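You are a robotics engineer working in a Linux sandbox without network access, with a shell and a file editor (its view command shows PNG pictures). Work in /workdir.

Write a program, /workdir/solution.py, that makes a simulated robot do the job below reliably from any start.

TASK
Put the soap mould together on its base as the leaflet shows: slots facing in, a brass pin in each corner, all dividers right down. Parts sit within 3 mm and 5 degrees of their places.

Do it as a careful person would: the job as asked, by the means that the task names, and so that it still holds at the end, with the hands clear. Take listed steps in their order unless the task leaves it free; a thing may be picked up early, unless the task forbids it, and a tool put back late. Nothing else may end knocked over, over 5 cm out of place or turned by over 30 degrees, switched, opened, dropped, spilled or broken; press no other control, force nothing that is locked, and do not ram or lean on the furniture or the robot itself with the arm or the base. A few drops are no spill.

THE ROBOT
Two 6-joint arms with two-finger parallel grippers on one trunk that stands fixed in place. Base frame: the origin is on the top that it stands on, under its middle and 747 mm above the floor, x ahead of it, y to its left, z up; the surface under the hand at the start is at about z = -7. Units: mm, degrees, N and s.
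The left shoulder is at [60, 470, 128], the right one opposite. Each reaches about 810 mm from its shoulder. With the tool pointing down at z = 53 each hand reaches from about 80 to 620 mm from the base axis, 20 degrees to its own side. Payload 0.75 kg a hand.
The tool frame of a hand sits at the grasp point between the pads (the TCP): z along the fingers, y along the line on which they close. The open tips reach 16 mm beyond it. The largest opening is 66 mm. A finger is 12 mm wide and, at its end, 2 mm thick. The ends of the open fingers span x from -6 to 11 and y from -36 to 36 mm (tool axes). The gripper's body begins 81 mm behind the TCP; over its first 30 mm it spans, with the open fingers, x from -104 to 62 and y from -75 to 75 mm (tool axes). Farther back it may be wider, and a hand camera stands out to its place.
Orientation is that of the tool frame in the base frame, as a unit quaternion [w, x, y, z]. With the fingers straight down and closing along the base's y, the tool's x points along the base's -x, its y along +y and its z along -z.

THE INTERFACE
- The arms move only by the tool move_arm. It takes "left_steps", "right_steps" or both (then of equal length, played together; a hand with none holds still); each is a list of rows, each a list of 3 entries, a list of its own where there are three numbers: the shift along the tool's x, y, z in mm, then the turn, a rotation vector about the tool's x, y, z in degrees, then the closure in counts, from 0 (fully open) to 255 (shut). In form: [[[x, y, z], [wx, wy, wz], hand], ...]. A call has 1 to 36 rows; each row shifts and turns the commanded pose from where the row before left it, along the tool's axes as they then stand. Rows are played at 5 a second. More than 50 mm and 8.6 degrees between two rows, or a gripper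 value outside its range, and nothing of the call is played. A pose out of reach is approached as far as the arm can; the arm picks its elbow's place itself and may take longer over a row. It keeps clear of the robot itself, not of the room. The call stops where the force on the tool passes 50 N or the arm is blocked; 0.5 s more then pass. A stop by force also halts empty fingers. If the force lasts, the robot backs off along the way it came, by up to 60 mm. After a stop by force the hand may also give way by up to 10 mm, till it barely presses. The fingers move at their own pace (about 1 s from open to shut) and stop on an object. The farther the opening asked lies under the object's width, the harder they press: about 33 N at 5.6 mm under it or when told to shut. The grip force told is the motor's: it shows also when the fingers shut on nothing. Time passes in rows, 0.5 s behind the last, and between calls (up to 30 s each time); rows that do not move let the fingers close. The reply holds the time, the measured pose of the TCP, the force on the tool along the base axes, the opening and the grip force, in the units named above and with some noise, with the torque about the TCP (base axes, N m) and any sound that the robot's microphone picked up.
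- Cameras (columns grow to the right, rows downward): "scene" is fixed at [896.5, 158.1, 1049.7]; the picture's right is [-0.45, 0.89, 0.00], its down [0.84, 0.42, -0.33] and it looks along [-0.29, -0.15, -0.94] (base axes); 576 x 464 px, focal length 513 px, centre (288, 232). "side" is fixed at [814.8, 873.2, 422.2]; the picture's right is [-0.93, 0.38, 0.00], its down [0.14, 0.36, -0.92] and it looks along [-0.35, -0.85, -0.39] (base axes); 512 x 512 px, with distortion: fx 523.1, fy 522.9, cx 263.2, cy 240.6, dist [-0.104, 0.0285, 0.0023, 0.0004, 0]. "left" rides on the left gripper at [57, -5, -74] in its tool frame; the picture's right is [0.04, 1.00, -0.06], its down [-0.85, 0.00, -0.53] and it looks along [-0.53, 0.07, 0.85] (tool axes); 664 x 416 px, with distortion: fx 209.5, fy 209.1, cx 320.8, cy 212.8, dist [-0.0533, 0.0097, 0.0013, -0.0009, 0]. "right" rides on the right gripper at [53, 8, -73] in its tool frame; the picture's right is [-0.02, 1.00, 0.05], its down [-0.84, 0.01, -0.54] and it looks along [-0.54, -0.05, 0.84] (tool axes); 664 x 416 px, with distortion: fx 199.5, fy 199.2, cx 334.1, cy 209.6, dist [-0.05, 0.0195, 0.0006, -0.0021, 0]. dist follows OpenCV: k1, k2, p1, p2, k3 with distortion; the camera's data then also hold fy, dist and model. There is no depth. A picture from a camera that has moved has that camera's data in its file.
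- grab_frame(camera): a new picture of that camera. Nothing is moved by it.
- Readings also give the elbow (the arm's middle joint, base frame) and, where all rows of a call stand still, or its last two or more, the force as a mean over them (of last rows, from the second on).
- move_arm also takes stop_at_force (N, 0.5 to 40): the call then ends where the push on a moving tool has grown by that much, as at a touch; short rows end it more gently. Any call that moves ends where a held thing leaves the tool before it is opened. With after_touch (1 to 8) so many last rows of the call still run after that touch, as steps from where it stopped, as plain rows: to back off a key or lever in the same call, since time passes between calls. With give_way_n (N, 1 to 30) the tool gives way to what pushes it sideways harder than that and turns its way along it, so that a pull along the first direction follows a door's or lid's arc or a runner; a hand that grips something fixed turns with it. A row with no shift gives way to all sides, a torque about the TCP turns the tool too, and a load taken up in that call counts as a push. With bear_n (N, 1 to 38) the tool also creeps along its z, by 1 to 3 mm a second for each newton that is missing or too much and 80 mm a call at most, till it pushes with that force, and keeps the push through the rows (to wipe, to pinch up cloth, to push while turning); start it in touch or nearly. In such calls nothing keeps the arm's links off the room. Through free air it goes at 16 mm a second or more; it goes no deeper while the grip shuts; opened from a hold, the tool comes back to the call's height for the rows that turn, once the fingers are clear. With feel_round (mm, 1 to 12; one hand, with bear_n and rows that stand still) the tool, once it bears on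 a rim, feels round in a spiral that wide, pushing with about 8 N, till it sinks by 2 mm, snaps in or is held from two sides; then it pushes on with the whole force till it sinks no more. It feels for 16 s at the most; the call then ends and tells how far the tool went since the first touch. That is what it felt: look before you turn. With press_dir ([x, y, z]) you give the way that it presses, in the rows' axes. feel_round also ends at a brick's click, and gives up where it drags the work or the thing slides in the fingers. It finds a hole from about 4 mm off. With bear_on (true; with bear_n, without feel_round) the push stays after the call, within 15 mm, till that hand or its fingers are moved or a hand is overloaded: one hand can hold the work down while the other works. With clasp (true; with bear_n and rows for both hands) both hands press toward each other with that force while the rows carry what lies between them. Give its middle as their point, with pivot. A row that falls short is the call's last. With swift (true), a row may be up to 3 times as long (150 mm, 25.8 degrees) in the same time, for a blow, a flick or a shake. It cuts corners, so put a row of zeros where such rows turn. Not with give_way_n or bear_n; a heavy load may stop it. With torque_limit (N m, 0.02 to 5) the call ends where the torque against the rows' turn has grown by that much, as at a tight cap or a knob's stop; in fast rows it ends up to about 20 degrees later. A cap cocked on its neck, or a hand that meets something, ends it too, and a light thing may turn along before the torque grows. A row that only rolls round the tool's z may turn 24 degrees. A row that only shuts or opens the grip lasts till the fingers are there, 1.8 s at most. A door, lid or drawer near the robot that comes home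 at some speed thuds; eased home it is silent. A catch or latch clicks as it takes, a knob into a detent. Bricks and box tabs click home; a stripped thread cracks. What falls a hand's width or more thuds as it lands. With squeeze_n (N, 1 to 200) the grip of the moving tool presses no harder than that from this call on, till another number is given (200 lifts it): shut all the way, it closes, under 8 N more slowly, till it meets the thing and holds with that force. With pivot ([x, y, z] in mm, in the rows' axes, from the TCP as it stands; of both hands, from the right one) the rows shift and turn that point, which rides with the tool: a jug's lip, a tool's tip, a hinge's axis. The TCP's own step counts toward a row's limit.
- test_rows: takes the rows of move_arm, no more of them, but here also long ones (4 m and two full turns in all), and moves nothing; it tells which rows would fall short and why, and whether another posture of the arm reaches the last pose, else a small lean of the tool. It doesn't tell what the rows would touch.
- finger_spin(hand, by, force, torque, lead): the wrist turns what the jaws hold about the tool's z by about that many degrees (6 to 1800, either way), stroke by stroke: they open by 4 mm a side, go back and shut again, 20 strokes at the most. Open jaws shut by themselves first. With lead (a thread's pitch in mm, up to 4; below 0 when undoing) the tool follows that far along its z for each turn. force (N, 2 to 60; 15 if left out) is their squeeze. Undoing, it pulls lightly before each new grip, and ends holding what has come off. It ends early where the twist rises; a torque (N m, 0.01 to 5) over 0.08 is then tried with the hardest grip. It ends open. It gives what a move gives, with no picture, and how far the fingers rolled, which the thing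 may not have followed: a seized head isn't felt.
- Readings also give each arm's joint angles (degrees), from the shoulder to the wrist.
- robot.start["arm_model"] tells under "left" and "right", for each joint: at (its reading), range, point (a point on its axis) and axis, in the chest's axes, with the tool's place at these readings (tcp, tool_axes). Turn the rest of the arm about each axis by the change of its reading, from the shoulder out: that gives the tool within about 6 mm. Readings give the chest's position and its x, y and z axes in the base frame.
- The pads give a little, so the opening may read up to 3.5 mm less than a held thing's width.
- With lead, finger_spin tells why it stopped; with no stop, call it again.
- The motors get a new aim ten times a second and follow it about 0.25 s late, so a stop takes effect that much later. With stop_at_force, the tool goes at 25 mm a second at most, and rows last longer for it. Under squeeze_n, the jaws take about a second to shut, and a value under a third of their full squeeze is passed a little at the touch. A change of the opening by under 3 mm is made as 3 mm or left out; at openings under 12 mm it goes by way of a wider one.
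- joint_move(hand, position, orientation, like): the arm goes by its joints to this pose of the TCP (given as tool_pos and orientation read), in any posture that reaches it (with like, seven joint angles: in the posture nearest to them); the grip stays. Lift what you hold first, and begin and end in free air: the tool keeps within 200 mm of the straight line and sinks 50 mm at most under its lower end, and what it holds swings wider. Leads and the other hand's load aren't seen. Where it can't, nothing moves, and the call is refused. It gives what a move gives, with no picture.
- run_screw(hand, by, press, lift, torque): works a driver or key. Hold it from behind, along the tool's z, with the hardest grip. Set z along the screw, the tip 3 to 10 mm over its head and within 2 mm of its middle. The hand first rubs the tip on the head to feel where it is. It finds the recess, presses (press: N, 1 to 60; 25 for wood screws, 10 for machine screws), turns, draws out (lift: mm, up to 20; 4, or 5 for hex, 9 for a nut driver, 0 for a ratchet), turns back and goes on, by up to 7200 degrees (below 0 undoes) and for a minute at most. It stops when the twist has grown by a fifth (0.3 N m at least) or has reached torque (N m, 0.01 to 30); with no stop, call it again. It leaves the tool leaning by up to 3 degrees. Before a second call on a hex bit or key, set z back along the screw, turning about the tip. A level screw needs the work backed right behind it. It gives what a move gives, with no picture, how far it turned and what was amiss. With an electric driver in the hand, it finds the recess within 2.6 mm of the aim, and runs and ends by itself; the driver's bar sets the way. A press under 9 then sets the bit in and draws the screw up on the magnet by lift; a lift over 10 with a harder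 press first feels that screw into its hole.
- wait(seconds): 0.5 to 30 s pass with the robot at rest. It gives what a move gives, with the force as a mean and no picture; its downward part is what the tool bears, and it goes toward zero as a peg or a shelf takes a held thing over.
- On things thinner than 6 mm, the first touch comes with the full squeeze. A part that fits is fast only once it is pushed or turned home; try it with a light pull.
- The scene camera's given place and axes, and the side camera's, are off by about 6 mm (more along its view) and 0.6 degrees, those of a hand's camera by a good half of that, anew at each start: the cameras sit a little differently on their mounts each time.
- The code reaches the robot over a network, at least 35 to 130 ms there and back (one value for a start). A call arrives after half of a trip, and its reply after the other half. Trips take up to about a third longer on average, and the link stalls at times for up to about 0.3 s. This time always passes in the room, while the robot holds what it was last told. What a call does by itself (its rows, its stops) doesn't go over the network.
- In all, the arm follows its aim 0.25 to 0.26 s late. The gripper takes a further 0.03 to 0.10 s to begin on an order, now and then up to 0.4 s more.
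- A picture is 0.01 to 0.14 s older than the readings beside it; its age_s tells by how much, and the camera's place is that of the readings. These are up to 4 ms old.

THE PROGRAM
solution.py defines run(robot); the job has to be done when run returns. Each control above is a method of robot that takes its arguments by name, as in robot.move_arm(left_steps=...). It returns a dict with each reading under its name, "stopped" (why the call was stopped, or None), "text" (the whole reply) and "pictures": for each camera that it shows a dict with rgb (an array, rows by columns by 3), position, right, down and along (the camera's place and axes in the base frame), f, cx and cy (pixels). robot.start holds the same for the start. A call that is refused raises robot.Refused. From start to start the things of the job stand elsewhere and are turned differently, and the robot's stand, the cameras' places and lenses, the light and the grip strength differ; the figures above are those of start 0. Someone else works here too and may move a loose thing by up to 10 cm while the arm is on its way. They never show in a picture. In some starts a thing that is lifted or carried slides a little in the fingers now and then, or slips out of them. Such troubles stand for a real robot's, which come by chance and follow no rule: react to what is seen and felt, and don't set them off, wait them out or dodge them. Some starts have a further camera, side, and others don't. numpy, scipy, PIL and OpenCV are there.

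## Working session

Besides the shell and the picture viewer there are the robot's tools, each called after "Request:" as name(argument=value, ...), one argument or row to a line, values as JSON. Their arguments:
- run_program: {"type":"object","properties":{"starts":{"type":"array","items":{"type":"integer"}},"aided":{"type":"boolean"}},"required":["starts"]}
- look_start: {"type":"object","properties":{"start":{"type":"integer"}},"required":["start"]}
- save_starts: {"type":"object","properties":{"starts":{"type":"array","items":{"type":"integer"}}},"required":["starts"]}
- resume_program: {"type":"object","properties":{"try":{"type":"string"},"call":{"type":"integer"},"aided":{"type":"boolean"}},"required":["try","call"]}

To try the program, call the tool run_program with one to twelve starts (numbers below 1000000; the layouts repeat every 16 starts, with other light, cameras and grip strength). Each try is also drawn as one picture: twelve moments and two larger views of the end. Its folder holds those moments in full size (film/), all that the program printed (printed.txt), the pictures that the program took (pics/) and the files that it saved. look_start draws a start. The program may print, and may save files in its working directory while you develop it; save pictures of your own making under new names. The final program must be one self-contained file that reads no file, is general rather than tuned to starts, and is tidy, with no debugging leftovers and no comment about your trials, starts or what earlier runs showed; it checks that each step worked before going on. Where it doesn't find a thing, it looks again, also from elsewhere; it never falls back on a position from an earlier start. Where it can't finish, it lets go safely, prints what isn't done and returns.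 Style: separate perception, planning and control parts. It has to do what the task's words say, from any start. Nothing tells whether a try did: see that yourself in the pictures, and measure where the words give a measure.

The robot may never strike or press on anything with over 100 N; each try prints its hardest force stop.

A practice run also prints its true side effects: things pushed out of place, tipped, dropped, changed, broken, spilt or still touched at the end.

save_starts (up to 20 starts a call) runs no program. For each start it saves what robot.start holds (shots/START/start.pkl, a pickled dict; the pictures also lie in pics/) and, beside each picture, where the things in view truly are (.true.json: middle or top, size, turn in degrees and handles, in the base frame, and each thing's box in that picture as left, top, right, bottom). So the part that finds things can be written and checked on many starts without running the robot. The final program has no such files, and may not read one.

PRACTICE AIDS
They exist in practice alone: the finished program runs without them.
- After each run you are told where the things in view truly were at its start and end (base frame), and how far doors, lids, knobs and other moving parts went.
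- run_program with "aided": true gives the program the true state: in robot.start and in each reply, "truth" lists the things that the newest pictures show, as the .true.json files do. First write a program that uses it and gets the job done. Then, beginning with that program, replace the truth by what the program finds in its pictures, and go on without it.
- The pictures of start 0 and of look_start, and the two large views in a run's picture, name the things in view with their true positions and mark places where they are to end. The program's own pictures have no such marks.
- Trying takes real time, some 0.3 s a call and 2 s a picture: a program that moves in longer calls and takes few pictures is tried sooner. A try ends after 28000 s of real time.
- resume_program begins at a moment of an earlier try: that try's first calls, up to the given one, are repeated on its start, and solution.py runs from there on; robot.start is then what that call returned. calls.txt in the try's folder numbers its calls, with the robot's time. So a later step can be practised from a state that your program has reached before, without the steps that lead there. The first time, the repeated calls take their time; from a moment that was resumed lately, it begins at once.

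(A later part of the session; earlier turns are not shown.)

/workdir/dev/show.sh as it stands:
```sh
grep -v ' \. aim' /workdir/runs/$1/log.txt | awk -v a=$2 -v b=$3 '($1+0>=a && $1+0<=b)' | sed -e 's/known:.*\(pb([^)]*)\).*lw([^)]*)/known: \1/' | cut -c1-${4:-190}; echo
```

Request:
run_program(
  starts=[99,117,114,72,92,94,95,96],
)

```text
start 99: the program ran to its end; ended at 1769 s after 889 calls; force stops 0; side effects: none; picture: runs/036_start99/film.png
truly, at the start (base frame, mm): soap mould base middle [499.0, 32.0, 10.0], turned 158.0 degrees; long mould wall middle [496.0, -335.0, 24.0], turned -5.0 degrees; short mould wall middle [508.0, -199.0, 24.0], turned -5.0 degrees; long mould wall middle [500.0, -289.0, 24.0], turned -5.0 degrees; short mould wall middle [511.0, -154.0, 24.0], turned -5.0 degrees; long divider middle [504.0, -244.0, 22.0], turned -5.0 degrees; cross divider middle [331.0, 297.0, 31.0], turned 120.0 degrees; brass corner pin middle [584.0, 289.0, -3.0], turned -100.0 degrees; cross divider middle [370.0, 313.0, 31.0], turned 100.0 degrees; brass corner pin middle [513.0, 316.0, 36.0], turned 82.0 degrees; cross divider middle [411.0, 321.0, 31.0], turned -80.0 degrees; brass corner pin middle [504.0, 362.0, 36.0], turned 100.0 degrees; cross divider middle [441.0, 320.0, 31.0], turned -78.0 degrees; brass corner pin middle [496.0, 408.0, 36.0], turned 46.0 degrees; soap mould leaflet middle [178.0, -103.0, 124.0], turned 94.0 degrees; mould wall board middle [504.0, -244.0, 4.0], turned 85.0 degrees
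truly, at the end (base frame, mm): soap mould base middle [469.0, 45.0, 10.0], turned 158.0 degrees; long mould wall middle [443.0, -20.0, 44.0], turned -22.0 degrees; short mould wall middle [363.0, 88.0, 44.0], turned -112.0 degrees; long mould wall middle [496.0, 109.0, 44.0], turned 158.0 degrees; short mould wall middle [575.0, 1.0, 44.0], turned 68.0 degrees; long divider middle [470.0, 45.0, 47.0], turned 158.0 degrees; cross divider middle [410.0, 69.0, 55.0], turned -112.0 degrees; brass corner pin middle [548.0, -64.0, 47.0], turned 122.0 degrees; cross divider middle [529.0, 21.0, 55.0], turned 68.0 degrees; brass corner pin middle [601.0, 66.0, 47.0], turned -59.0 degrees; cross divider middle [489.0, 36.0, 55.0], turned 68.0 degrees; brass corner pin middle [390.0, 153.0, 47.0], turned -22.0 degrees; cross divider middle [450.0, 53.0, 55.0], turned 68.0 degrees; brass corner pin middle [337.0, 23.0, 47.0], turned -130.0 degrees; divider board middle [420.0, 322.0, 10.0], turned 100.0 degrees
Looking again: the cross divider is not seen where it should be.
Looking again: the right arm stopped: stopped in row 11 (left hand): the held thing left the tool; the commanded pose is now the measured one.
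Looking again: the cross divider has slipped out.
Looking again: the cross divider is not between the fingers.
The mould is assembled.

start 117: the program ran to its end; ended at 1699 s after 851 calls; force stops 1, the hardest at 51 N; side effects: none; picture: runs/036_start117/film.png
truly, at the start (base frame, mm): soap mould base middle [487.0, 46.0, 15.0], turned 7.0 degrees; long mould wall middle [471.0, -345.0, 30.0], turned 11.0 degrees; short mould wall middle [445.0, -207.0, 30.0], turned 11.0 degrees; long mould wall middle [462.0, -299.0, 30.0], turned 11.0 degrees; short mould wall middle [436.0, -161.0, 30.0], turned 11.0 degrees; long divider middle [454.0, -253.0, 28.0], turned 11.0 degrees; cross divider middle [376.0, 343.0, 37.0], turned 83.0 degrees; brass corner pin middle [538.0, 217.0, 11.0], turned 49.0 degrees; cross divider middle [436.0, 332.0, 37.0], turned 65.0 degrees; brass corner pin middle [572.0, 280.0, 42.0], turned 83.0 degrees; cross divider middle [485.0, 314.0, 37.0], turned -96.0 degrees; brass corner pin middle [549.0, 335.0, 14.0], turned -3.0 degrees; cross divider middle [517.0, 312.0, 37.0], turned -97.0 degrees; brass corner pin middle [533.0, 398.0, 12.0], turned 11.0 degrees; soap mould leaflet middle [177.0, -1.0, 129.0], turned 90.0 degrees; mould wall board middle [454.0, -253.0, 9.0], turned 101.0 degrees
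truly, at the end (base frame, mm): soap mould base middle [466.0, 18.0, 15.0], turned 25.0 degrees; long mould wall middle [435.0, 84.0, 51.0], turned -155.0 degrees; short mould wall middle [359.0, -32.0, 51.0], turned -65.0 degrees; long mould wall middle [497.0, -47.0, 51.0], turned 25.0 degrees; short mould wall middle [573.0, 68.0, 51.0], turned 115.0 degrees; long divider middle [466.0, 18.0, 53.0], turned 25.0 degrees; cross divider middle [487.0, 27.0, 62.0], turned 115.0 degrees; brass corner pin middle [543.0, 133.0, 53.0], turned -116.0 degrees; cross divider middle [406.0, -9.0, 62.0], turned -65.0 degrees; brass corner pin middle [328.0, 33.0, 53.0], turned 134.0 degrees; cross divider middle [527.0, 46.0, 62.0], turned -65.0 degrees; brass corner pin middle [604.0, 2.0, 53.0], turned 21.0 degrees; cross divider middle [446.0, 9.0, 62.0], turned -65.0 degrees; brass corner pin middle [389.0, -97.0, 53.0], turned 168.0 degrees; divider board middle [501.0, 311.0, 15.0], turned 84.0 degrees
Looking again: the cross divider is not between the fingers.
Looking again: the cross divider is not between the fingers.
Looking again: the cross divider is not between the fingers.
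Looking again: the left arm stopped: stopped in row 7 (left hand): the force on the tool passed its limit at 51 N (the readings are from after the stop); the commanded pose is now the measured one.
The mould is assembled.

start 114: the program ran to its end; ended at 1462 s after 764 calls; force stops 0; side effects: none; picture: runs/036_start114/film.png
truly, at the start (base frame, mm): soap mould base middle [494.0, -83.0, 21.0], turned -103.0 degrees; long mould wall middle [442.0, -486.0, 37.0], turned -12.0 degrees; short mould wall middle [474.0, -335.0, 37.0], turned -12.0 degrees; long mould wall middle [452.0, -436.0, 37.0], turned -12.0 degrees; short mould wall middle [485.0, -285.0, 37.0], turned -12.0 degrees; long divider middle [463.0, -385.0, 34.0], turned -12.0 degrees; cross divider middle [432.0, 252.0, 44.0], turned -105.0 degrees; brass corner pin middle [566.0, 113.0, 16.0], turned 134.0 degrees; cross divider middle [466.0, 255.0, 44.0], turned -102.0 degrees; brass corner pin middle [625.0, 172.0, 50.0], turned 75.0 degrees; cross divider middle [525.0, 227.0, 44.0], turned -105.0 degrees; brass corner pin middle [618.0, 235.0, 19.0], turned -13.0 degrees; cross divider middle [578.0, 215.0, 44.0], turned -112.0 degrees; brass corner pin middle [625.0, 300.0, 16.0], turned 160.0 degrees; soap mould leaflet middle [182.0, 5.0, 132.0], turned 71.0 degrees; mould wall board middle [463.0, -385.0, 13.0], turned 78.0 degrees
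truly, at the end (base frame, mm): soap mould base middle [476.0, -79.0, 21.0], turned -107.0 degrees; long mould wall middle [552.0, -102.0, 59.0], turned 73.0 degrees; short mould wall middle [513.0, 45.0, 59.0], turned 163.0 degrees; long mould wall middle [400.0, -56.0, 59.0], turned -107.0 degrees; short mould wall middle [438.0, -203.0, 59.0], turned -17.0 degrees; long divider middle [476.0, -79.0, 62.0], turned -107.0 degrees; cross divider middle [483.0, -56.0, 72.0], turned -17.0 degrees; brass corner pin middle [362.0, -180.0, 62.0], turned -180.0 degrees; cross divider middle [497.0, -9.0, 72.0], turned -17.0 degrees; brass corner pin middle [437.0, 68.0, 62.0], turned 4.0 degrees; cross divider middle [455.0, -148.0, 72.0], turned 163.0 degrees; brass corner pin middle [514.0, -226.0, 62.0], turned -21.0 degrees; cross divider middle [469.0, -102.0, 72.0], turned 164.0 degrees; brass corner pin middle [589.0, 22.0, 62.0], turned 29.0 degrees; mould wall board middle [463.0, -386.0, 13.0], turned 78.0 degrees
Looking again: the cross divider is not seen where it should be.
The mould is assembled.

start 72: the program ran to its end; ended at 1472 s after 822 calls; force stops 0; side effects: none; picture: runs/036_start72/film.png
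truly, at the start (base frame, mm): soap mould base middle [508.0, 128.0, 16.0], turned 156.0 degrees; long mould wall middle [484.0, -270.0, 30.0], turned -8.0 degrees; short mould wall middle [504.0, -135.0, 30.0], turned -8.0 degrees; long mould wall middle [491.0, -225.0, 30.0], turned -8.0 degrees; short mould wall middle [510.0, -90.0, 30.0], turned -8.0 degrees; long divider middle [497.0, -180.0, 28.0], turned -8.0 degrees; cross divider middle [310.0, 411.0, 37.0], turned -62.0 degrees; brass corner pin middle [533.0, 339.0, 3.0], turned 87.0 degrees; cross divider middle [366.0, 415.0, 37.0], turned -80.0 degrees; brass corner pin middle [494.0, 415.0, 42.0], turned 99.0 degrees; cross divider middle [394.0, 424.0, 37.0], turned -81.0 degrees; brass corner pin middle [489.0, 462.0, 42.0], turned 99.0 degrees; cross divider middle [430.0, 441.0, 37.0], turned -88.0 degrees; brass corner pin middle [483.0, 510.0, 42.0], turned 99.0 degrees; divider board middle [403.0, 425.0, 16.0], turned 99.0 degrees; soap mould leaflet middle [173.0, 63.0, 130.0], turned 94.0 degrees
truly, at the end (base frame, mm): soap mould base middle [467.0, 134.0, 16.0], turned 172.0 degrees; long mould wall middle [477.0, 203.0, 50.0], turned 172.0 degrees; short mould wall middle [581.0, 117.0, 50.0], turned 82.0 degrees; long mould wall middle [458.0, 64.0, 50.0], turned -8.0 degrees; short mould wall middle [354.0, 150.0, 50.0], turned -98.0 degrees; long divider middle [467.0, 133.0, 53.0], turned 172.0 degrees; cross divider middle [489.0, 131.0, 61.0], turned 82.0 degrees; brass corner pin middle [570.0, 47.0, 53.0], turned 137.0 degrees; cross divider middle [446.0, 137.0, 61.0], turned -98.0 degrees; brass corner pin middle [344.0, 80.0, 53.0], turned 100.0 degrees; cross divider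 middle [404.0, 142.0, 61.0], turned -98.0 degrees; brass corner pin middle [365.0, 219.0, 53.0], turned -115.0 degrees; cross divider middle [531.0, 124.0, 61.0], turned 82.0 degrees; brass corner pin middle [590.0, 186.0, 53.0], turned 10.0 degrees; divider board middle [401.0, 426.0, 16.0], turned 98.0 degrees
Looking again: the right arm stopped: stopped in row 6 (right hand): the held thing left the tool; the commanded pose is now the measured one.
The mould is assembled.

start 92: the program ran to its end; ended at 1588 s after 882 calls; force stops 0; side effects: none; picture: runs/036_start92/film.png
truly, at the start (base frame, mm): soap mould base middle [511.0, 98.0, 15.0], turned 3.0 degrees; long mould wall middle [487.0, -334.0, 31.0], turned -26.0 degrees; short mould wall middle [555.0, -199.0, 31.0], turned -27.0 degrees; long mould wall middle [510.0, -289.0, 31.0], turned -27.0 degrees; short mould wall middle [578.0, -155.0, 31.0], turned -27.0 degrees; long divider middle [532.0, -244.0, 28.0], turned -26.0 degrees; cross divider middle [341.0, 350.0, 38.0], turned -86.0 degrees; brass corner pin middle [585.0, 278.0, 14.0], turned 2.0 degrees; cross divider middle [404.0, 352.0, 38.0], turned -90.0 degrees; brass corner pin middle [561.0, 326.0, 44.0], turned 90.0 degrees; cross divider middle [451.0, 352.0, 38.0], turned -90.0 degrees; brass corner pin middle [561.0, 378.0, 44.0], turned 90.0 degrees; cross divider middle [498.0, 352.0, 38.0], turned 107.0 degrees; brass corner pin middle [538.0, 444.0, 12.0], turned -22.0 degrees; soap mould leaflet middle [181.0, -44.0, 127.0], turned 95.0 degrees; divider board middle [462.0, 352.0, 15.0], turned 90.0 degrees
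truly, at the end (base frame, mm): soap mould base middle [488.0, 78.0, 15.0], turned 18.0 degrees; long mould wall middle [512.0, 4.0, 53.0], turned 18.0 degrees; short mould wall middle [367.0, 40.0, 53.0], turned -73.0 degrees; long mould wall middle [465.0, 152.0, 53.0], turned -162.0 degrees; short mould wall middle [609.0, 116.0, 53.0], turned 108.0 degrees; long divider middle [489.0, 78.0, 56.0], turned -163.0 degrees; cross divider middle [465.0, 70.0, 65.0], turned -72.0 degrees; brass corner pin middle [633.0, 42.0, 56.0], turned 63.0 degrees; cross divider middle [556.0, 99.0, 65.0], turned -73.0 degrees; brass corner pin middle [343.0, 114.0, 56.0], turned -42.0 degrees; cross divider middle [511.0, 85.0, 65.0], turned -73.0 degrees; brass corner pin middle [585.0, 191.0, 56.0], turned -20.0 degrees; cross divider middle [420.0, 56.0, 65.0], turned -72.0 degrees; brass corner pin middle [391.0, -35.0, 56.0], turned 39.0 degrees; divider board middle [462.0, 353.0, 15.0], turned 90.0 degrees
Looking again: the pin does not go in.
The mould is assembled.

start 94: the program ran to its end; ended at 1363 s after 727 calls; force stops 0; side effects: none; picture: runs/036_start94/film.png
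truly, at the start (base frame, mm): soap mould base middle [463.0, 3.0, 11.0], turned 0.0 degrees; long mould wall middle [664.0, -344.0, 25.0], turned 46.0 degrees; short mould wall middle [566.0, -248.0, 25.0], turned 46.0 degrees; long mould wall middle [631.0, -312.0, 25.0], turned 46.0 degrees; short mould wall middle [533.0, -217.0, 25.0], turned 46.0 degrees; long divider middle [599.0, -280.0, 23.0], turned 46.0 degrees; cross divider middle [216.0, 156.0, 31.0], turned -51.0 degrees; brass corner pin middle [397.0, 200.0, 37.0], turned 127.0 degrees; cross divider middle [246.0, 163.0, 31.0], turned -54.0 degrees; brass corner pin middle [368.0, 238.0, 37.0], turned 127.0 degrees; cross divider middle [274.0, 197.0, 31.0], turned -53.0 degrees; brass corner pin middle [340.0, 276.0, 37.0], turned 127.0 degrees; cross divider middle [309.0, 223.0, 31.0], turned 127.0 degrees; brass corner pin middle [312.0, 314.0, 37.0], turned 127.0 degrees; divider board middle [282.0, 203.0, 11.0], turned 127.0 degrees; soap mould leaflet middle [244.0, -298.0, 124.0], turned 124.0 degrees
truly, at the end (base frame, mm): soap mould base middle [435.0, -12.0, 11.0], turned 15.0 degrees; long mould wall middle [417.0, 56.0, 45.0], turned -165.0 degrees; short mould wall middle [546.0, 17.0, 45.0], turned 105.0 degrees; long mould wall middle [453.0, -81.0, 45.0], turned 15.0 degrees; short mould wall middle [323.0, -42.0, 45.0], turned -75.0 degrees; long divider middle [435.0, -13.0, 47.0], turned 15.0 degrees; cross divider middle [373.0, -29.0, 56.0], turned -75.0 degrees; brass corner pin middle [528.0, 85.0, 47.0], turned -135.0 degrees; cross divider middle [456.0, -7.0, 56.0], turned 105.0 degrees; brass corner pin middle [305.0, 26.0, 47.0], turned 75.0 degrees; cross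 divider middle [415.0, -18.0, 56.0], turned -75.0 degrees; brass corner pin middle [564.0, -51.0, 47.0], turned -175.0 degrees; cross divider middle [498.0, 4.0, 56.0], turned 105.0 degrees; brass corner pin middle [342.0, -110.0, 47.0], turned -21.0 degrees; soap mould leaflet middle [244.0, -298.0, 124.0], turned 124.0 degrees
Looking again: the right arm stopped: stopped in row 6 (right hand): the held thing left the tool; the commanded pose is now the measured one.
The mould is assembled.

start 95: the program ran to its end; ended at 1415 s after 749 calls; force stops 0; side effects: none; picture: runs/036_start95/film.png
truly, at the start (base frame, mm): soap mould base middle [492.0, 89.0, 11.0], turned -179.0 degrees; long mould wall middle [510.0, -345.0, 26.0], turned -1.0 degrees; short mould wall middle [514.0, -196.0, 26.0], turned -1.0 degrees; long mould wall middle [511.0, -295.0, 26.0], turned -1.0 degrees; short mould wall middle [515.0, -146.0, 26.0], turned -1.0 degrees; long divider middle [513.0, -245.0, 24.0], turned -1.0 degrees; cross divider middle [314.0, 366.0, 33.0], turned -95.0 degrees; brass corner pin middle [565.0, 325.0, -3.0], turned 177.0 degrees; cross divider middle [360.0, 360.0, 33.0], turned -95.0 degrees; brass corner pin middle [524.0, 355.0, 39.0], turned 92.0 degrees; cross divider middle [414.0, 377.0, 33.0], turned -88.0 degrees; brass corner pin middle [522.0, 406.0, 39.0], turned 92.0 degrees; cross divider middle [458.0, 359.0, 33.0], turned -113.0 degrees; brass corner pin middle [520.0, 459.0, 39.0], turned 92.0 degrees; soap mould leaflet middle [175.0, 36.0, 123.0], turned 91.0 degrees; divider board middle [424.0, 377.0, 11.0], turned 92.0 degrees
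truly, at the end (base frame, mm): soap mould base middle [467.0, 61.0, 11.0], turned -162.0 degrees; long mould wall middle [444.0, 134.0, 48.0], turned -162.0 degrees; short mould wall middle [349.0, 21.0, 48.0], turned -72.0 degrees; long mould wall middle [492.0, -12.0, 48.0], turned 18.0 degrees; short mould wall middle [587.0, 100.0, 48.0], turned 108.0 degrees; long divider middle [468.0, 61.0, 51.0], turned 18.0 degrees; cross divider middle [491.0, 68.0, 60.0], turned 108.0 degrees; brass corner pin middle [611.0, 27.0, 51.0], turned 37.0 degrees; cross divider middle [401.0, 38.0, 60.0], turned -72.0 degrees; brass corner pin middle [372.0, -51.0, 51.0], turned 87.0 degrees; cross divider middle [446.0, 53.0, 60.0], turned -72.0 degrees; brass corner pin middle [325.0, 94.0, 51.0], turned 98.0 degrees; cross divider middle [535.0, 82.0, 60.0], turned -72.0 degrees; brass corner pin middle [563.0, 173.0, 51.0], turned -9.0 degrees; divider board middle [425.0, 376.0, 11.0], turned 92.0 degrees
Looking again: the cross divider is not seen where it should be.
The mould is assembled.

start 96: the program ran to its end; ended at 1622 s after 878 calls; force stops 0; side effects: none; picture: runs/036_start96/film.png
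truly, at the start (base frame, mm): soap mould base middle [542.0, -18.0, 15.0], turned 31.0 degrees; long mould wall middle [552.0, -437.0, 31.0], turned 19.0 degrees; short mould wall middle [502.0, -291.0, 31.0], turned 19.0 degrees; long mould wall middle [535.0, -388.0, 31.0], turned 19.0 degrees; short mould wall middle [486.0, -242.0, 31.0], turned 19.0 degrees; long divider middle [519.0, -339.0, 28.0], turned 19.0 degrees; cross divider middle [324.0, 297.0, 38.0], turned -87.0 degrees; brass corner pin middle [621.0, 253.0, 0.0], turned -108.0 degrees; cross divider middle [390.0, 293.0, 38.0], turned -86.0 degrees; brass corner pin middle [553.0, 277.0, 44.0], turned 94.0 degrees; cross divider middle [438.0, 296.0, 38.0], turned -86.0 degrees; brass corner pin middle [549.0, 331.0, 44.0], turned 94.0 degrees; cross divider middle [487.0, 300.0, 38.0], turned -86.0 degrees; brass corner pin middle [541.0, 409.0, 7.0], turned 31.0 degrees; soap mould leaflet middle [203.0, -33.0, 126.0], turned 104.0 degrees; divider board middle [449.0, 297.0, 15.0], turned 94.0 degrees
truly, at the end (base frame, mm): soap mould base middle [503.0, -6.0, 15.0], turned 46.0 degrees; long mould wall middle [446.0, 50.0, 53.0], turned -134.0 degrees; short mould wall middle [413.0, -99.0, 53.0], turned -44.0 degrees; long mould wall middle [561.0, -61.0, 53.0], turned 46.0 degrees; short mould wall middle [595.0, 87.0, 53.0], turned 136.0 degrees; long divider middle [504.0, -6.0, 56.0], turned 46.0 degrees; cross divider middle [453.0, -57.0, 66.0], turned -44.0 degrees; brass corner pin middle [469.0, -154.0, 56.0], turned -161.0 degrees; cross divider middle [521.0, 12.0, 66.0], turned -44.0 degrees; brass corner pin middle [356.0, -43.0, 56.0], turned -46.0 degrees; cross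 divider middle [487.0, -23.0, 66.0], turned 136.0 degrees; brass corner pin middle [537.0, 143.0, 56.0], turned -78.0 degrees; cross divider middle [555.0, 47.0, 66.0], turned -44.0 degrees; brass corner pin middle [652.0, 31.0, 56.0], turned -27.0 degrees; mould wall board middle [519.0, -340.0, 7.0], turned 109.0 degrees; divider board middle [448.0, 298.0, 15.0], turned 94.0 degrees
Looking again: the right arm stopped: stopped in row 8 (right hand): the held thing left the tool; the commanded pose is now the measured one.
Looking again: the left arm cannot go straight there.
The mould is assembled.
```

```bash
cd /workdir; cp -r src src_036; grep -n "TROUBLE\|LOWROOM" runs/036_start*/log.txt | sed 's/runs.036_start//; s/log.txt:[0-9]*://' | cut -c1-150
```

```text
114/  74   205  TROUBLE the cross divider is not seen where it should be
114/ 674  1296    TROUBLE the cross divider is not seen where it should be
117/  79   221  TROUBLE the cross divider is not seen where it should be
117/ 366   742     TROUBLE the cross divider is not between the fingers
117/ 390   803     TROUBLE the cross divider is not between the fingers
117/ 476   988     TROUBLE the cross divider is not between the fingers
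117/ 761  1502    TROUBLE the left arm stopped: stopped in row 7 (left hand): the force on the tool passed its limit at 51 N (the readings are from af
72/ 175   415   TROUBLE the right arm stopped: stopped in row 6 (right hand): the held thing left the tool; the commanded pose is now the measured one
92/ 485   912   TROUBLE the pin does not go in
94/  10    23  LOWROOM left -474.00 [298.2 210.2 175.3]/128/171 [171.1 230.7 130.0]/-98/135 unknown
94/  13    34  LOWROOM left -411.85 [170.2 231.3 131.3]/-98/135 [404.1 88.2 133.7]/16/139 unknown
94/ 172   418   TROUBLE the right arm stopped: stopped in row 6 (right hand): the held thing left the tool; the commanded pose is now the measured one
95/ 526  1006    TROUBLE the cross divider is not seen where it should be
96/ 192   444    TROUBLE the right arm stopped: stopped in row 8 (right hand): the held thing left the tool; the commanded pose is now the measured on
96/ 656  1204    TROUBLE the left arm cannot go straight there
99/  73   198  TROUBLE the cross divider is not seen where it should be
99/ 736  1363    TROUBLE the cross divider is not seen where it should be
99/ 761  1445   TROUBLE the right arm stopped: stopped in row 11 (left hand): the held thing left the tool; the commanded pose is now the measured one
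99/ 766  1459  TROUBLE the cross divider has slipped out
99/ 790  1519     TROUBLE the cross divider is not between the fingers
```

```bash
cd /workdir; F='FOLLOW_STANDS\|moved ev\|TAKE_STOCK\|FIND_M\|missing'; bash dev/show.sh 036_start117 350 500 200 | grep -v "$F" | grep -v " o[0-9]* ev\|press\|PRESS\|WORK\|ENTER\|dist\|POST" | head -60; bash dev/show.sh 036_start117 745 785 200 | grep -v "$F"; bash dev/show.sh 036_start96 650 675 200 | grep -v "$F"
```

```text
 353   708 FETCH pin
 353   708  PICK cost 0.0
 353   708   PICK left cross divider@[521.0 312.2 39.2] g(pad[0.0 0.0 46.8] z[0.0 0.0 -1.0] x[-1.0 0.0 -0.0] w3.9)
 364   734    TAKE cross divider@[521.0 312.2 39.4] g(pad[0.0 0.0 46.8] z[0.0 0.0 -1.0] x[-1.0 0.0 -0.0] w3.9)
 366   742     TROUBLE the cross divider is not between the fingers
 378   774   known: pb(488,315,18;0) sw(574,69,52;0) cd(439,332,39;1) cd(381,342,42;1) cd(500,304,39;6) ld(455,-252,31;0) cd(523,312,38;7) pp(553,337,16;83) pp(542,218,14;76) pp(330,35,54;0) pp(391,-9
 378   774 FETCH pin
 378   774  PICK cost 0.5
 378   774   PICK left cross divider@[522.8 311.5 38.3] g(pad[0.0 0.0 46.8] z[-0.0 0.0 -1.0] x[1.0 -0.0 -0.0] w3.9)
 388   795    TAKE cross divider@[524.2 312.9 38.5] g(pad[0.0 0.0 46.8] z[-0.0 0.0 -1.0] x[1.0 -0.0 -0.0] w3.9)
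 390   803     TROUBLE the cross divider is not between the fingers
 394   814    moved pin board@[494.3 314.1 17.9] ev 0.61 0.63 0.86
 400   829   known: pb(494,314,18;0) sw(574,69,52;0) ld(455,-252,31;0) cd(531,310,39;7) pp(560,334,17;82) pp(547,217,14;72) pp(330,35,54;0) pp(391,-96,54;0) ll(203,9,130;0) cd(459,323,30;57) cd(511,30
 400   829 FETCH pin
 400   829  PICK cost 3.0
 400   829   PICK left pin@[546.7 217.4 14.0] g(pad[0.0 0.0 62.5] z[0.9 0.0 -0.3] x[-0.3 0.0 -0.9] w17.7)
 410   872    TAKE pin@[549.5 215.8 14.0] g(pad[0.0 0.0 62.5] z[0.9 0.0 -0.3] x[-0.3 0.0 -0.9] w17.7)
 411   873      width 15.80 inhand [0.8 0.0 -1.4 0.0 -0.1 0.0]
 413   876 DELIVER left
 413   876  INSERT left seat(pin -121,-74)
 441   924 FETCH pin
 441   924  PICK cost 7.0
 441   924   PICK left cross divider@[530.8 310.5 39.2] g(pad[0.0 0.0 53.6] z[0.3 0.0 -0.9] x[-0.9 0.0 -0.3] w3.9)
 450   942    TAKE cross divider@[530.5 310.2 39.4] g(pad[0.0 0.0 53.6] z[0.3 0.0 -0.9] x[-0.9 0.0 -0.3] w3.9)
 451   943      width 2.80 inhand [0.5 0.0 1.0 0.0 0.2 0.0]
 453   946 PUT_DOWN left [320.0 170.0 -2.6]/90/0
 461   963 FETCH pin
 461   963  PICK cost 2.3
 461   963   PICK left cross divider@[510.8 301.5 34.1] g(pad[0.0 0.0 46.8] z[-0.6 0.0 -0.8] x[-0.8 0.0 0.6] w3.9)
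 474   985    TAKE cross divider@[511.6 301.8 34.0] g(pad[0.0 0.0 46.8] z[-0.6 0.0 -0.8] x[-0.8 0.0 0.6] w3.9)
 476   988     TROUBLE the cross divider is not between the fingers
 489  1023   known: pb(494,314,18;0) sw(574,69,52;0) ld(455,-252,31;0) cd(320,170,26;1) pp(560,334,17;83) pp(544,134,54;0) pp(330,35,54;0) pp(391,-96,54;0) cd(460,323,30;58) cd(518,299,26;63) cd(347,3
 489  1023 FETCH pin
 489  1023  PICK cost 4.7
 489  1023   PICK left pin@[560.5 334.2 17.2] g(pad[3.4 0.0 28.2] z[-1.0 0.0 -0.3] x[-0.3 0.0 1.0] w5.5)
 495  1038    TAKE pin@[559.5 332.8 16.9] g(pad[3.4 0.0 28.2] z[-1.0 0.0 -0.3] x[-0.3 0.0 1.0] w5.5)
 496  1040      width 4.40 inhand [-0.9 0.0 0.4 0.0 0.0 0.0]
 498  1042 DELIVER left
 498  1042  HAND_OVER left right [386.6 19.5 139.0]/100/35 g(pad[0.0 0.0 62.5] z[0.8 0.0 -0.6] x[-0.6 0.0 -0.8] w17.7)

 747  1471   PRESS_HOME
 748  1475    press -4.00 moved [-0.2 -0.1 -0.0]
 750  1475    o139 ev 0.88 0.62 d [0.1 -0.1 -0.0 -0.0 0.6 -0.1] r 1 1 rel [0.7 -0.5 0.8 -0.2 0.3 0.3]
 754  1480   o140 ev 0.88 0.69 d [0.1 0.1 -0.1 -0.0 -0.2 -0.1] r 1 1 rel [0.9 -0.1 0.7 -0.0 0.2 0.2]
 755  1486 FETCH cross divider
 755  1486  PICK cost 6.8
 755  1486   PICK left cross divider@[346.6 346.1 4.9] g(pad[-27.3 -5.0 19.7] z[0.0 1.0 -0.0] x[-1.0 0.0 -0.0] w39.5)
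 757  1496    o141 ev 0.50 0.85 d [-8.5 4.3 -0.6 -1.0 0.4 -0.5] r 9
 759  1498    o142 ev 0.58 0.87 d [-0.4 -0.0 -0.3 -0.5 0.1 -0.1] r 9
 761  1502    !! stopped in row 7 (left hand): the force on the tool passed its limit at 51 N (the readings are from after the stop); the commanded pose is now the measured one
 761  1502    TROUBLE the left arm stopped: stopped in row 7 (left hand): the force on the tool passed its limit at 51 N (the readings are from after the stop); the commanded pose is now the measured 
 765  1513    moved pin board@[502.6 310.8 17.9] ev 0.50 0.66 0.87
 771  1531   known: pb(503,311,18;0) sw(574,68,52;0) ld(467,18,55;0) cd(447,10,64;0) pp(605,2,54;0) pp(544,134,54;0) pp(330,35,54;0) pp(390,-96,54;0) cd(407,-9,64;0) cd(527,46,64;0) cd(347,346,1;89) l
 771  1531 FETCH cross divider
 771  1531  PICK cost 6.4
 771  1531   PICK left cross divider@[347.5 346.3 1.4] g(pad[-27.3 -5.0 19.7] z[-0.0 1.0 -0.0] x[1.0 0.0 -0.0] w39.5)
 773  1537    o144 ev 0.76 0.84 d [-0.5 -2.3 0.3 -0.7 1.8 0.3] r 2
 776  1540    o145 ev 0.83 0.87 d [-0.0 -0.0 0.0 -0.0 0.3 0.0] r 2
 778  1543    TAKE cross divider@[346.9 344.0 1.7] g(pad[-27.3 -5.0 19.7] z[-0.0 1.0 -0.0] x[1.0 0.0 -0.0] w39.5)
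 779  1545      width 38.90 inhand [0.5 0.0 -0.6 0.0 0.1 0.0]
 781  1548    o146 ev 0.73 0.84 d [0.1 -0.2 0.8 0.0 -0.3 0.7] r 2
 781  1548 DELIVER left
 781  1548  HAND_OVER left right [450.0 0.0 188.9]/-160/0 g(pad[37.0 0.0 30.2] z[-0.9 0.0 -0.5] x[-0.5 0.0 0.9] w3.9)

 653  1202     failed
 656  1204   o110 ev 0.44 0.65 d [0.2 -0.0 0.2 0.5 0.0 -0.1] r 2 1 rel [0.2 2.3 52.8 -0.4 -0.4 -0.1]
 656  1204   ENTER [0.0 1.4] 1
 656  1204    TROUBLE the left arm cannot go straight there
 669  1246   known: pb(452,295,17;0) ld(505,-8,57;0) cd(393,291,39;0) cd(301,636,175;14) cd(489,297,40;0) cd(441,294,40;0) pp(469,-156,57;0) pp(356,-45,58;0) pp(539,140,57;0) pp(652,28,57;0) sw(414,-1
 669  1246 SHOW left [359.8 25.7 175.4]/140/166
 671  1257  POST_WATCHER left  
 672  1262    dist [141, 179] q [-58.2 27.6 62.3 6.6 77.2 -19.3]
 674  1262  o112 ev 0.65 0.59 d [0.3 0.4 -1.0 -1.7 0.2 -0.2] r 1 2
 674  1262 DELIVER left
 674  1262  HAND_OVER left right [390.0 0.0 132.9]/-60/0 g(pad[40.7 0.0 33.2] z[-0.9 0.0 -0.5] x[-0.5 0.0 0.9] w4.3)
```

```bash
cd /workdir; python build.py; awk 'length>120' solution.py; python /tmp/unused.py 2>&1 | tail; wc solution.py; grep -n -i "open(\|pickle\|truth\|debug\|trial\b\|start [0-9]\|TODO\|import " solution.py; sed -n 1,40p solution.py; sed -n 1,95p src/h_control.py
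```

```text
arg seen_from eye
spacing2 236 # The places of the parts on the base, as x, y, z 
  3232  19020 160518 solution.py
6:import copy
7:import itertools
8:from collections import Counter, namedtuple
9:from contextlib import suppress
10:from dataclasses import dataclass, replace
11:from functools import cache, cached_property, partial
13:import cv2
14:import numpy as np
15:from scipy.optimize import least_squares
16:from scipy.spatial import ConvexHull
17:from scipy.spatial.transform import Rotation
"""Assembles the soap mould: long walls, short walls, corner pins, long divider, cross dividers.

The file has five parts: geometry and part models, perception, planning, control and the job itself.
Lengths are in mm and angles in degrees.
"""
import copy
import itertools
from collections import Counter, namedtuple
from contextlib import suppress
from dataclasses import dataclass, replace
from functools import cache, cached_property, partial

import cv2
import numpy as np
from scipy.optimize import least_squares
from scipy.spatial import ConvexHull
from scipy.spatial.transform import Rotation

# ======================================================================================================
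# Geometry
# ======================================================================================================

UP = np.array([0.0, 0.0, 1.0])


def unit(v):
    v = np.asarray(v, float)
    return v / (np.linalg.norm(v, axis=-1, keepdims=True) + 1e-12)


def frame(rotation, origin=(0, 0, 0)):
    """A pose as a 4 x 4 matrix. Like most helpers here, it also takes whole arrays of them."""
    pose = np.zeros(np.broadcast_shapes(np.shape(rotation)[:-2], np.shape(origin)[:-1]) + (4, 4))
    pose[..., :3, :3], pose[..., :3, 3], pose[..., 3, 3] = rotation, origin, 1
    return pose


def move(vector):
    return frame(np.eye(3), vector)


# ======================================================================================================
# Control
# ======================================================================================================


class Arm:
    """One arm, steered joint by joint so that the joints' sag and friction can be made up for."""

    FRICTION = np.array([0.15, 0.51, 0.18, 0.14, 0.17, 0.2])
    ENDS = np.array([(-173, -101, 21, -174, 0, -174), (173, 69, 175, 174, 125, 174)])
    STIFFNESS = np.array([2.0, 2.6, 4.5, 1.0, 2.4, 1.0]) * 1000

    def __init__(self, robot, side):
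        self.robot, self.side = robot, side
        self.outward = 1 if side == 'left' else -1
        self.linkage = Linkage(robot.start['chest position'] + SHOULDERS[int(side == 'right')])
        self.root = Node('correction by sight', np.eye(4))
        self.tool = Node('hand', np.eye(4), parent=self.root)
        self.offsets, self.opening = np.zeros(6), FULL_OPENING
        self.load = self.grasp = None
        self.read(robot.start)
        self.given_mount = self.mount = inverse(self.tool.pose) @ camera_pose(robot.start['pictures'][side])
        self.drift, self.way = np.zeros(6), np.zeros(6)
        self.command = self.aim(self.reading, 0)
        self.long_moves = self.tries = 0

    @property
    def joints(self):
        return self.reading + self.offsets

    def aim(self, reading, way):
        """The command under which the joints, turning this way, come to rest at a reading."""
        frames = self.linkage.frames(reading)
        upper, fore, hand = np.diff([frames[k][:3, 3] @ frames[0][:3, 0] for k in (0, 2, 3, 5)]) / 1000
        lever = np.cross(frames[5][:3, 3] - frames[3][:3, 3], -UP) / 1000
        sag = np.array([0, 3.8 * upper + 2.8 * fore + 0.3 * hand, 1.5 * fore + 0.9 * hand,
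                        1.8 * lever @ frames[3][:3, 2], 0.65 * lever @ frames[4][:3, 1], 0])
        return reading + self.drift - sag + way * (self.FRICTION + 0.4 * np.abs(sag))

    def read(self, reply):
        rotation = Rotation.from_quat(np.roll(reply[f'{self.side}_orientation'], -1)).as_matrix()
        pose = frame(rotation, reply[f'{self.side}_tool_pos'])
        told = np.delete(reply[f'{self.side}_joint angles'], 2) * np.where([1, 0, 0, 1, 0, 1], -self.outward, 1)
        rough = self.linkage.tool(told)
        miss = np.r_[pose[:3, 3] - rough[:3, 3], to_twist(pose @ inverse(rough))[3:]]
        system = np.vstack([self.linkage.jacobian(told), 1.5 * np.eye(6)])
        self.reading = told + np.linalg.lstsq(system, np.r_[miss, np.zeros(6)], rcond=None)[0]
        self.width = reply[f'{self.side}_width']
        self.tool.local, self.tool.shape = self.linkage.tool(self.joints), hand_shape(round(self.width))

    def calibrate(self, offsets, mount):
        self.offsets, self.mount = offsets, mount
        self.tool.local = self.linkage.tool(self.joints)

    def posture(self, poses):
        return self.linkage.joints(inverse(self.root.pose) @ poses)

    def leeway(self, joints):
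        """How far the joint that is nearest to its end can still turn."""
        return np.minimum(joints - self.offsets - self.ENDS[0], self.ENDS[1] - joints + self.offsets).min(-1)

    def play(self, commands, **options):
        """Sends joint commands as rows of tool steps."""
        closure = round(255 * (1 - self.opening / FULL_OPENING))
        rows = []
        for start, end in itertools.pairwise([self.command, *commands]):
            for count in itertools.count(2):
                poses = self.linkage.tool(np.linspace(start, end, count))
                steps = to_twist(inverse(poses[:-1]) @ poses[1:])
                if length(steps[:, :3]).max() < 49 and length(steps[:, 3:]).max() < 8.4:
                    break
            rows += [[step[:3], step[3:], closure] for step in steps.tolist()]
        self.command = commands[-1]
        for first in range(0, len(rows), 36):
            try:
                reply = self.robot.move_arm(**{f'{self.side}_steps': rows[first:first + 36]}, **options)
                self.read(reply)
                stopped = reply['stopped']
            except self.robot.Refused as refusal:
                stopped = refusal
            if stopped:
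                self.command, self.long_moves = self.aim(self.reading, 0), 0
                raise Trouble(f'the {self.side} arm stopped: {stopped}')

    def follow(self, path, learning=0.35):
        """Runs along joint angles, one set a row, and learns from where the joints end up."""
        commands, driven, reached = [self.command], np.zeros(6, bool), self.reading
        for target in np.asarray(path) - self.offsets:
            going = np.abs(target - reached) > 0.02
            way = np.where(going, np.sign(target - reached), self.way)
            if len(commands) == 1 and (way != self.way).any():
                commands.append(np.where(way != self.way, self.aim(reached, 0.7 * way), self.command))
            self.way, driven, reached = way, driven | going, np.where(going, target, reached)
            commands.append(np.where(going, self.aim(target, way), commands[-1]))
```

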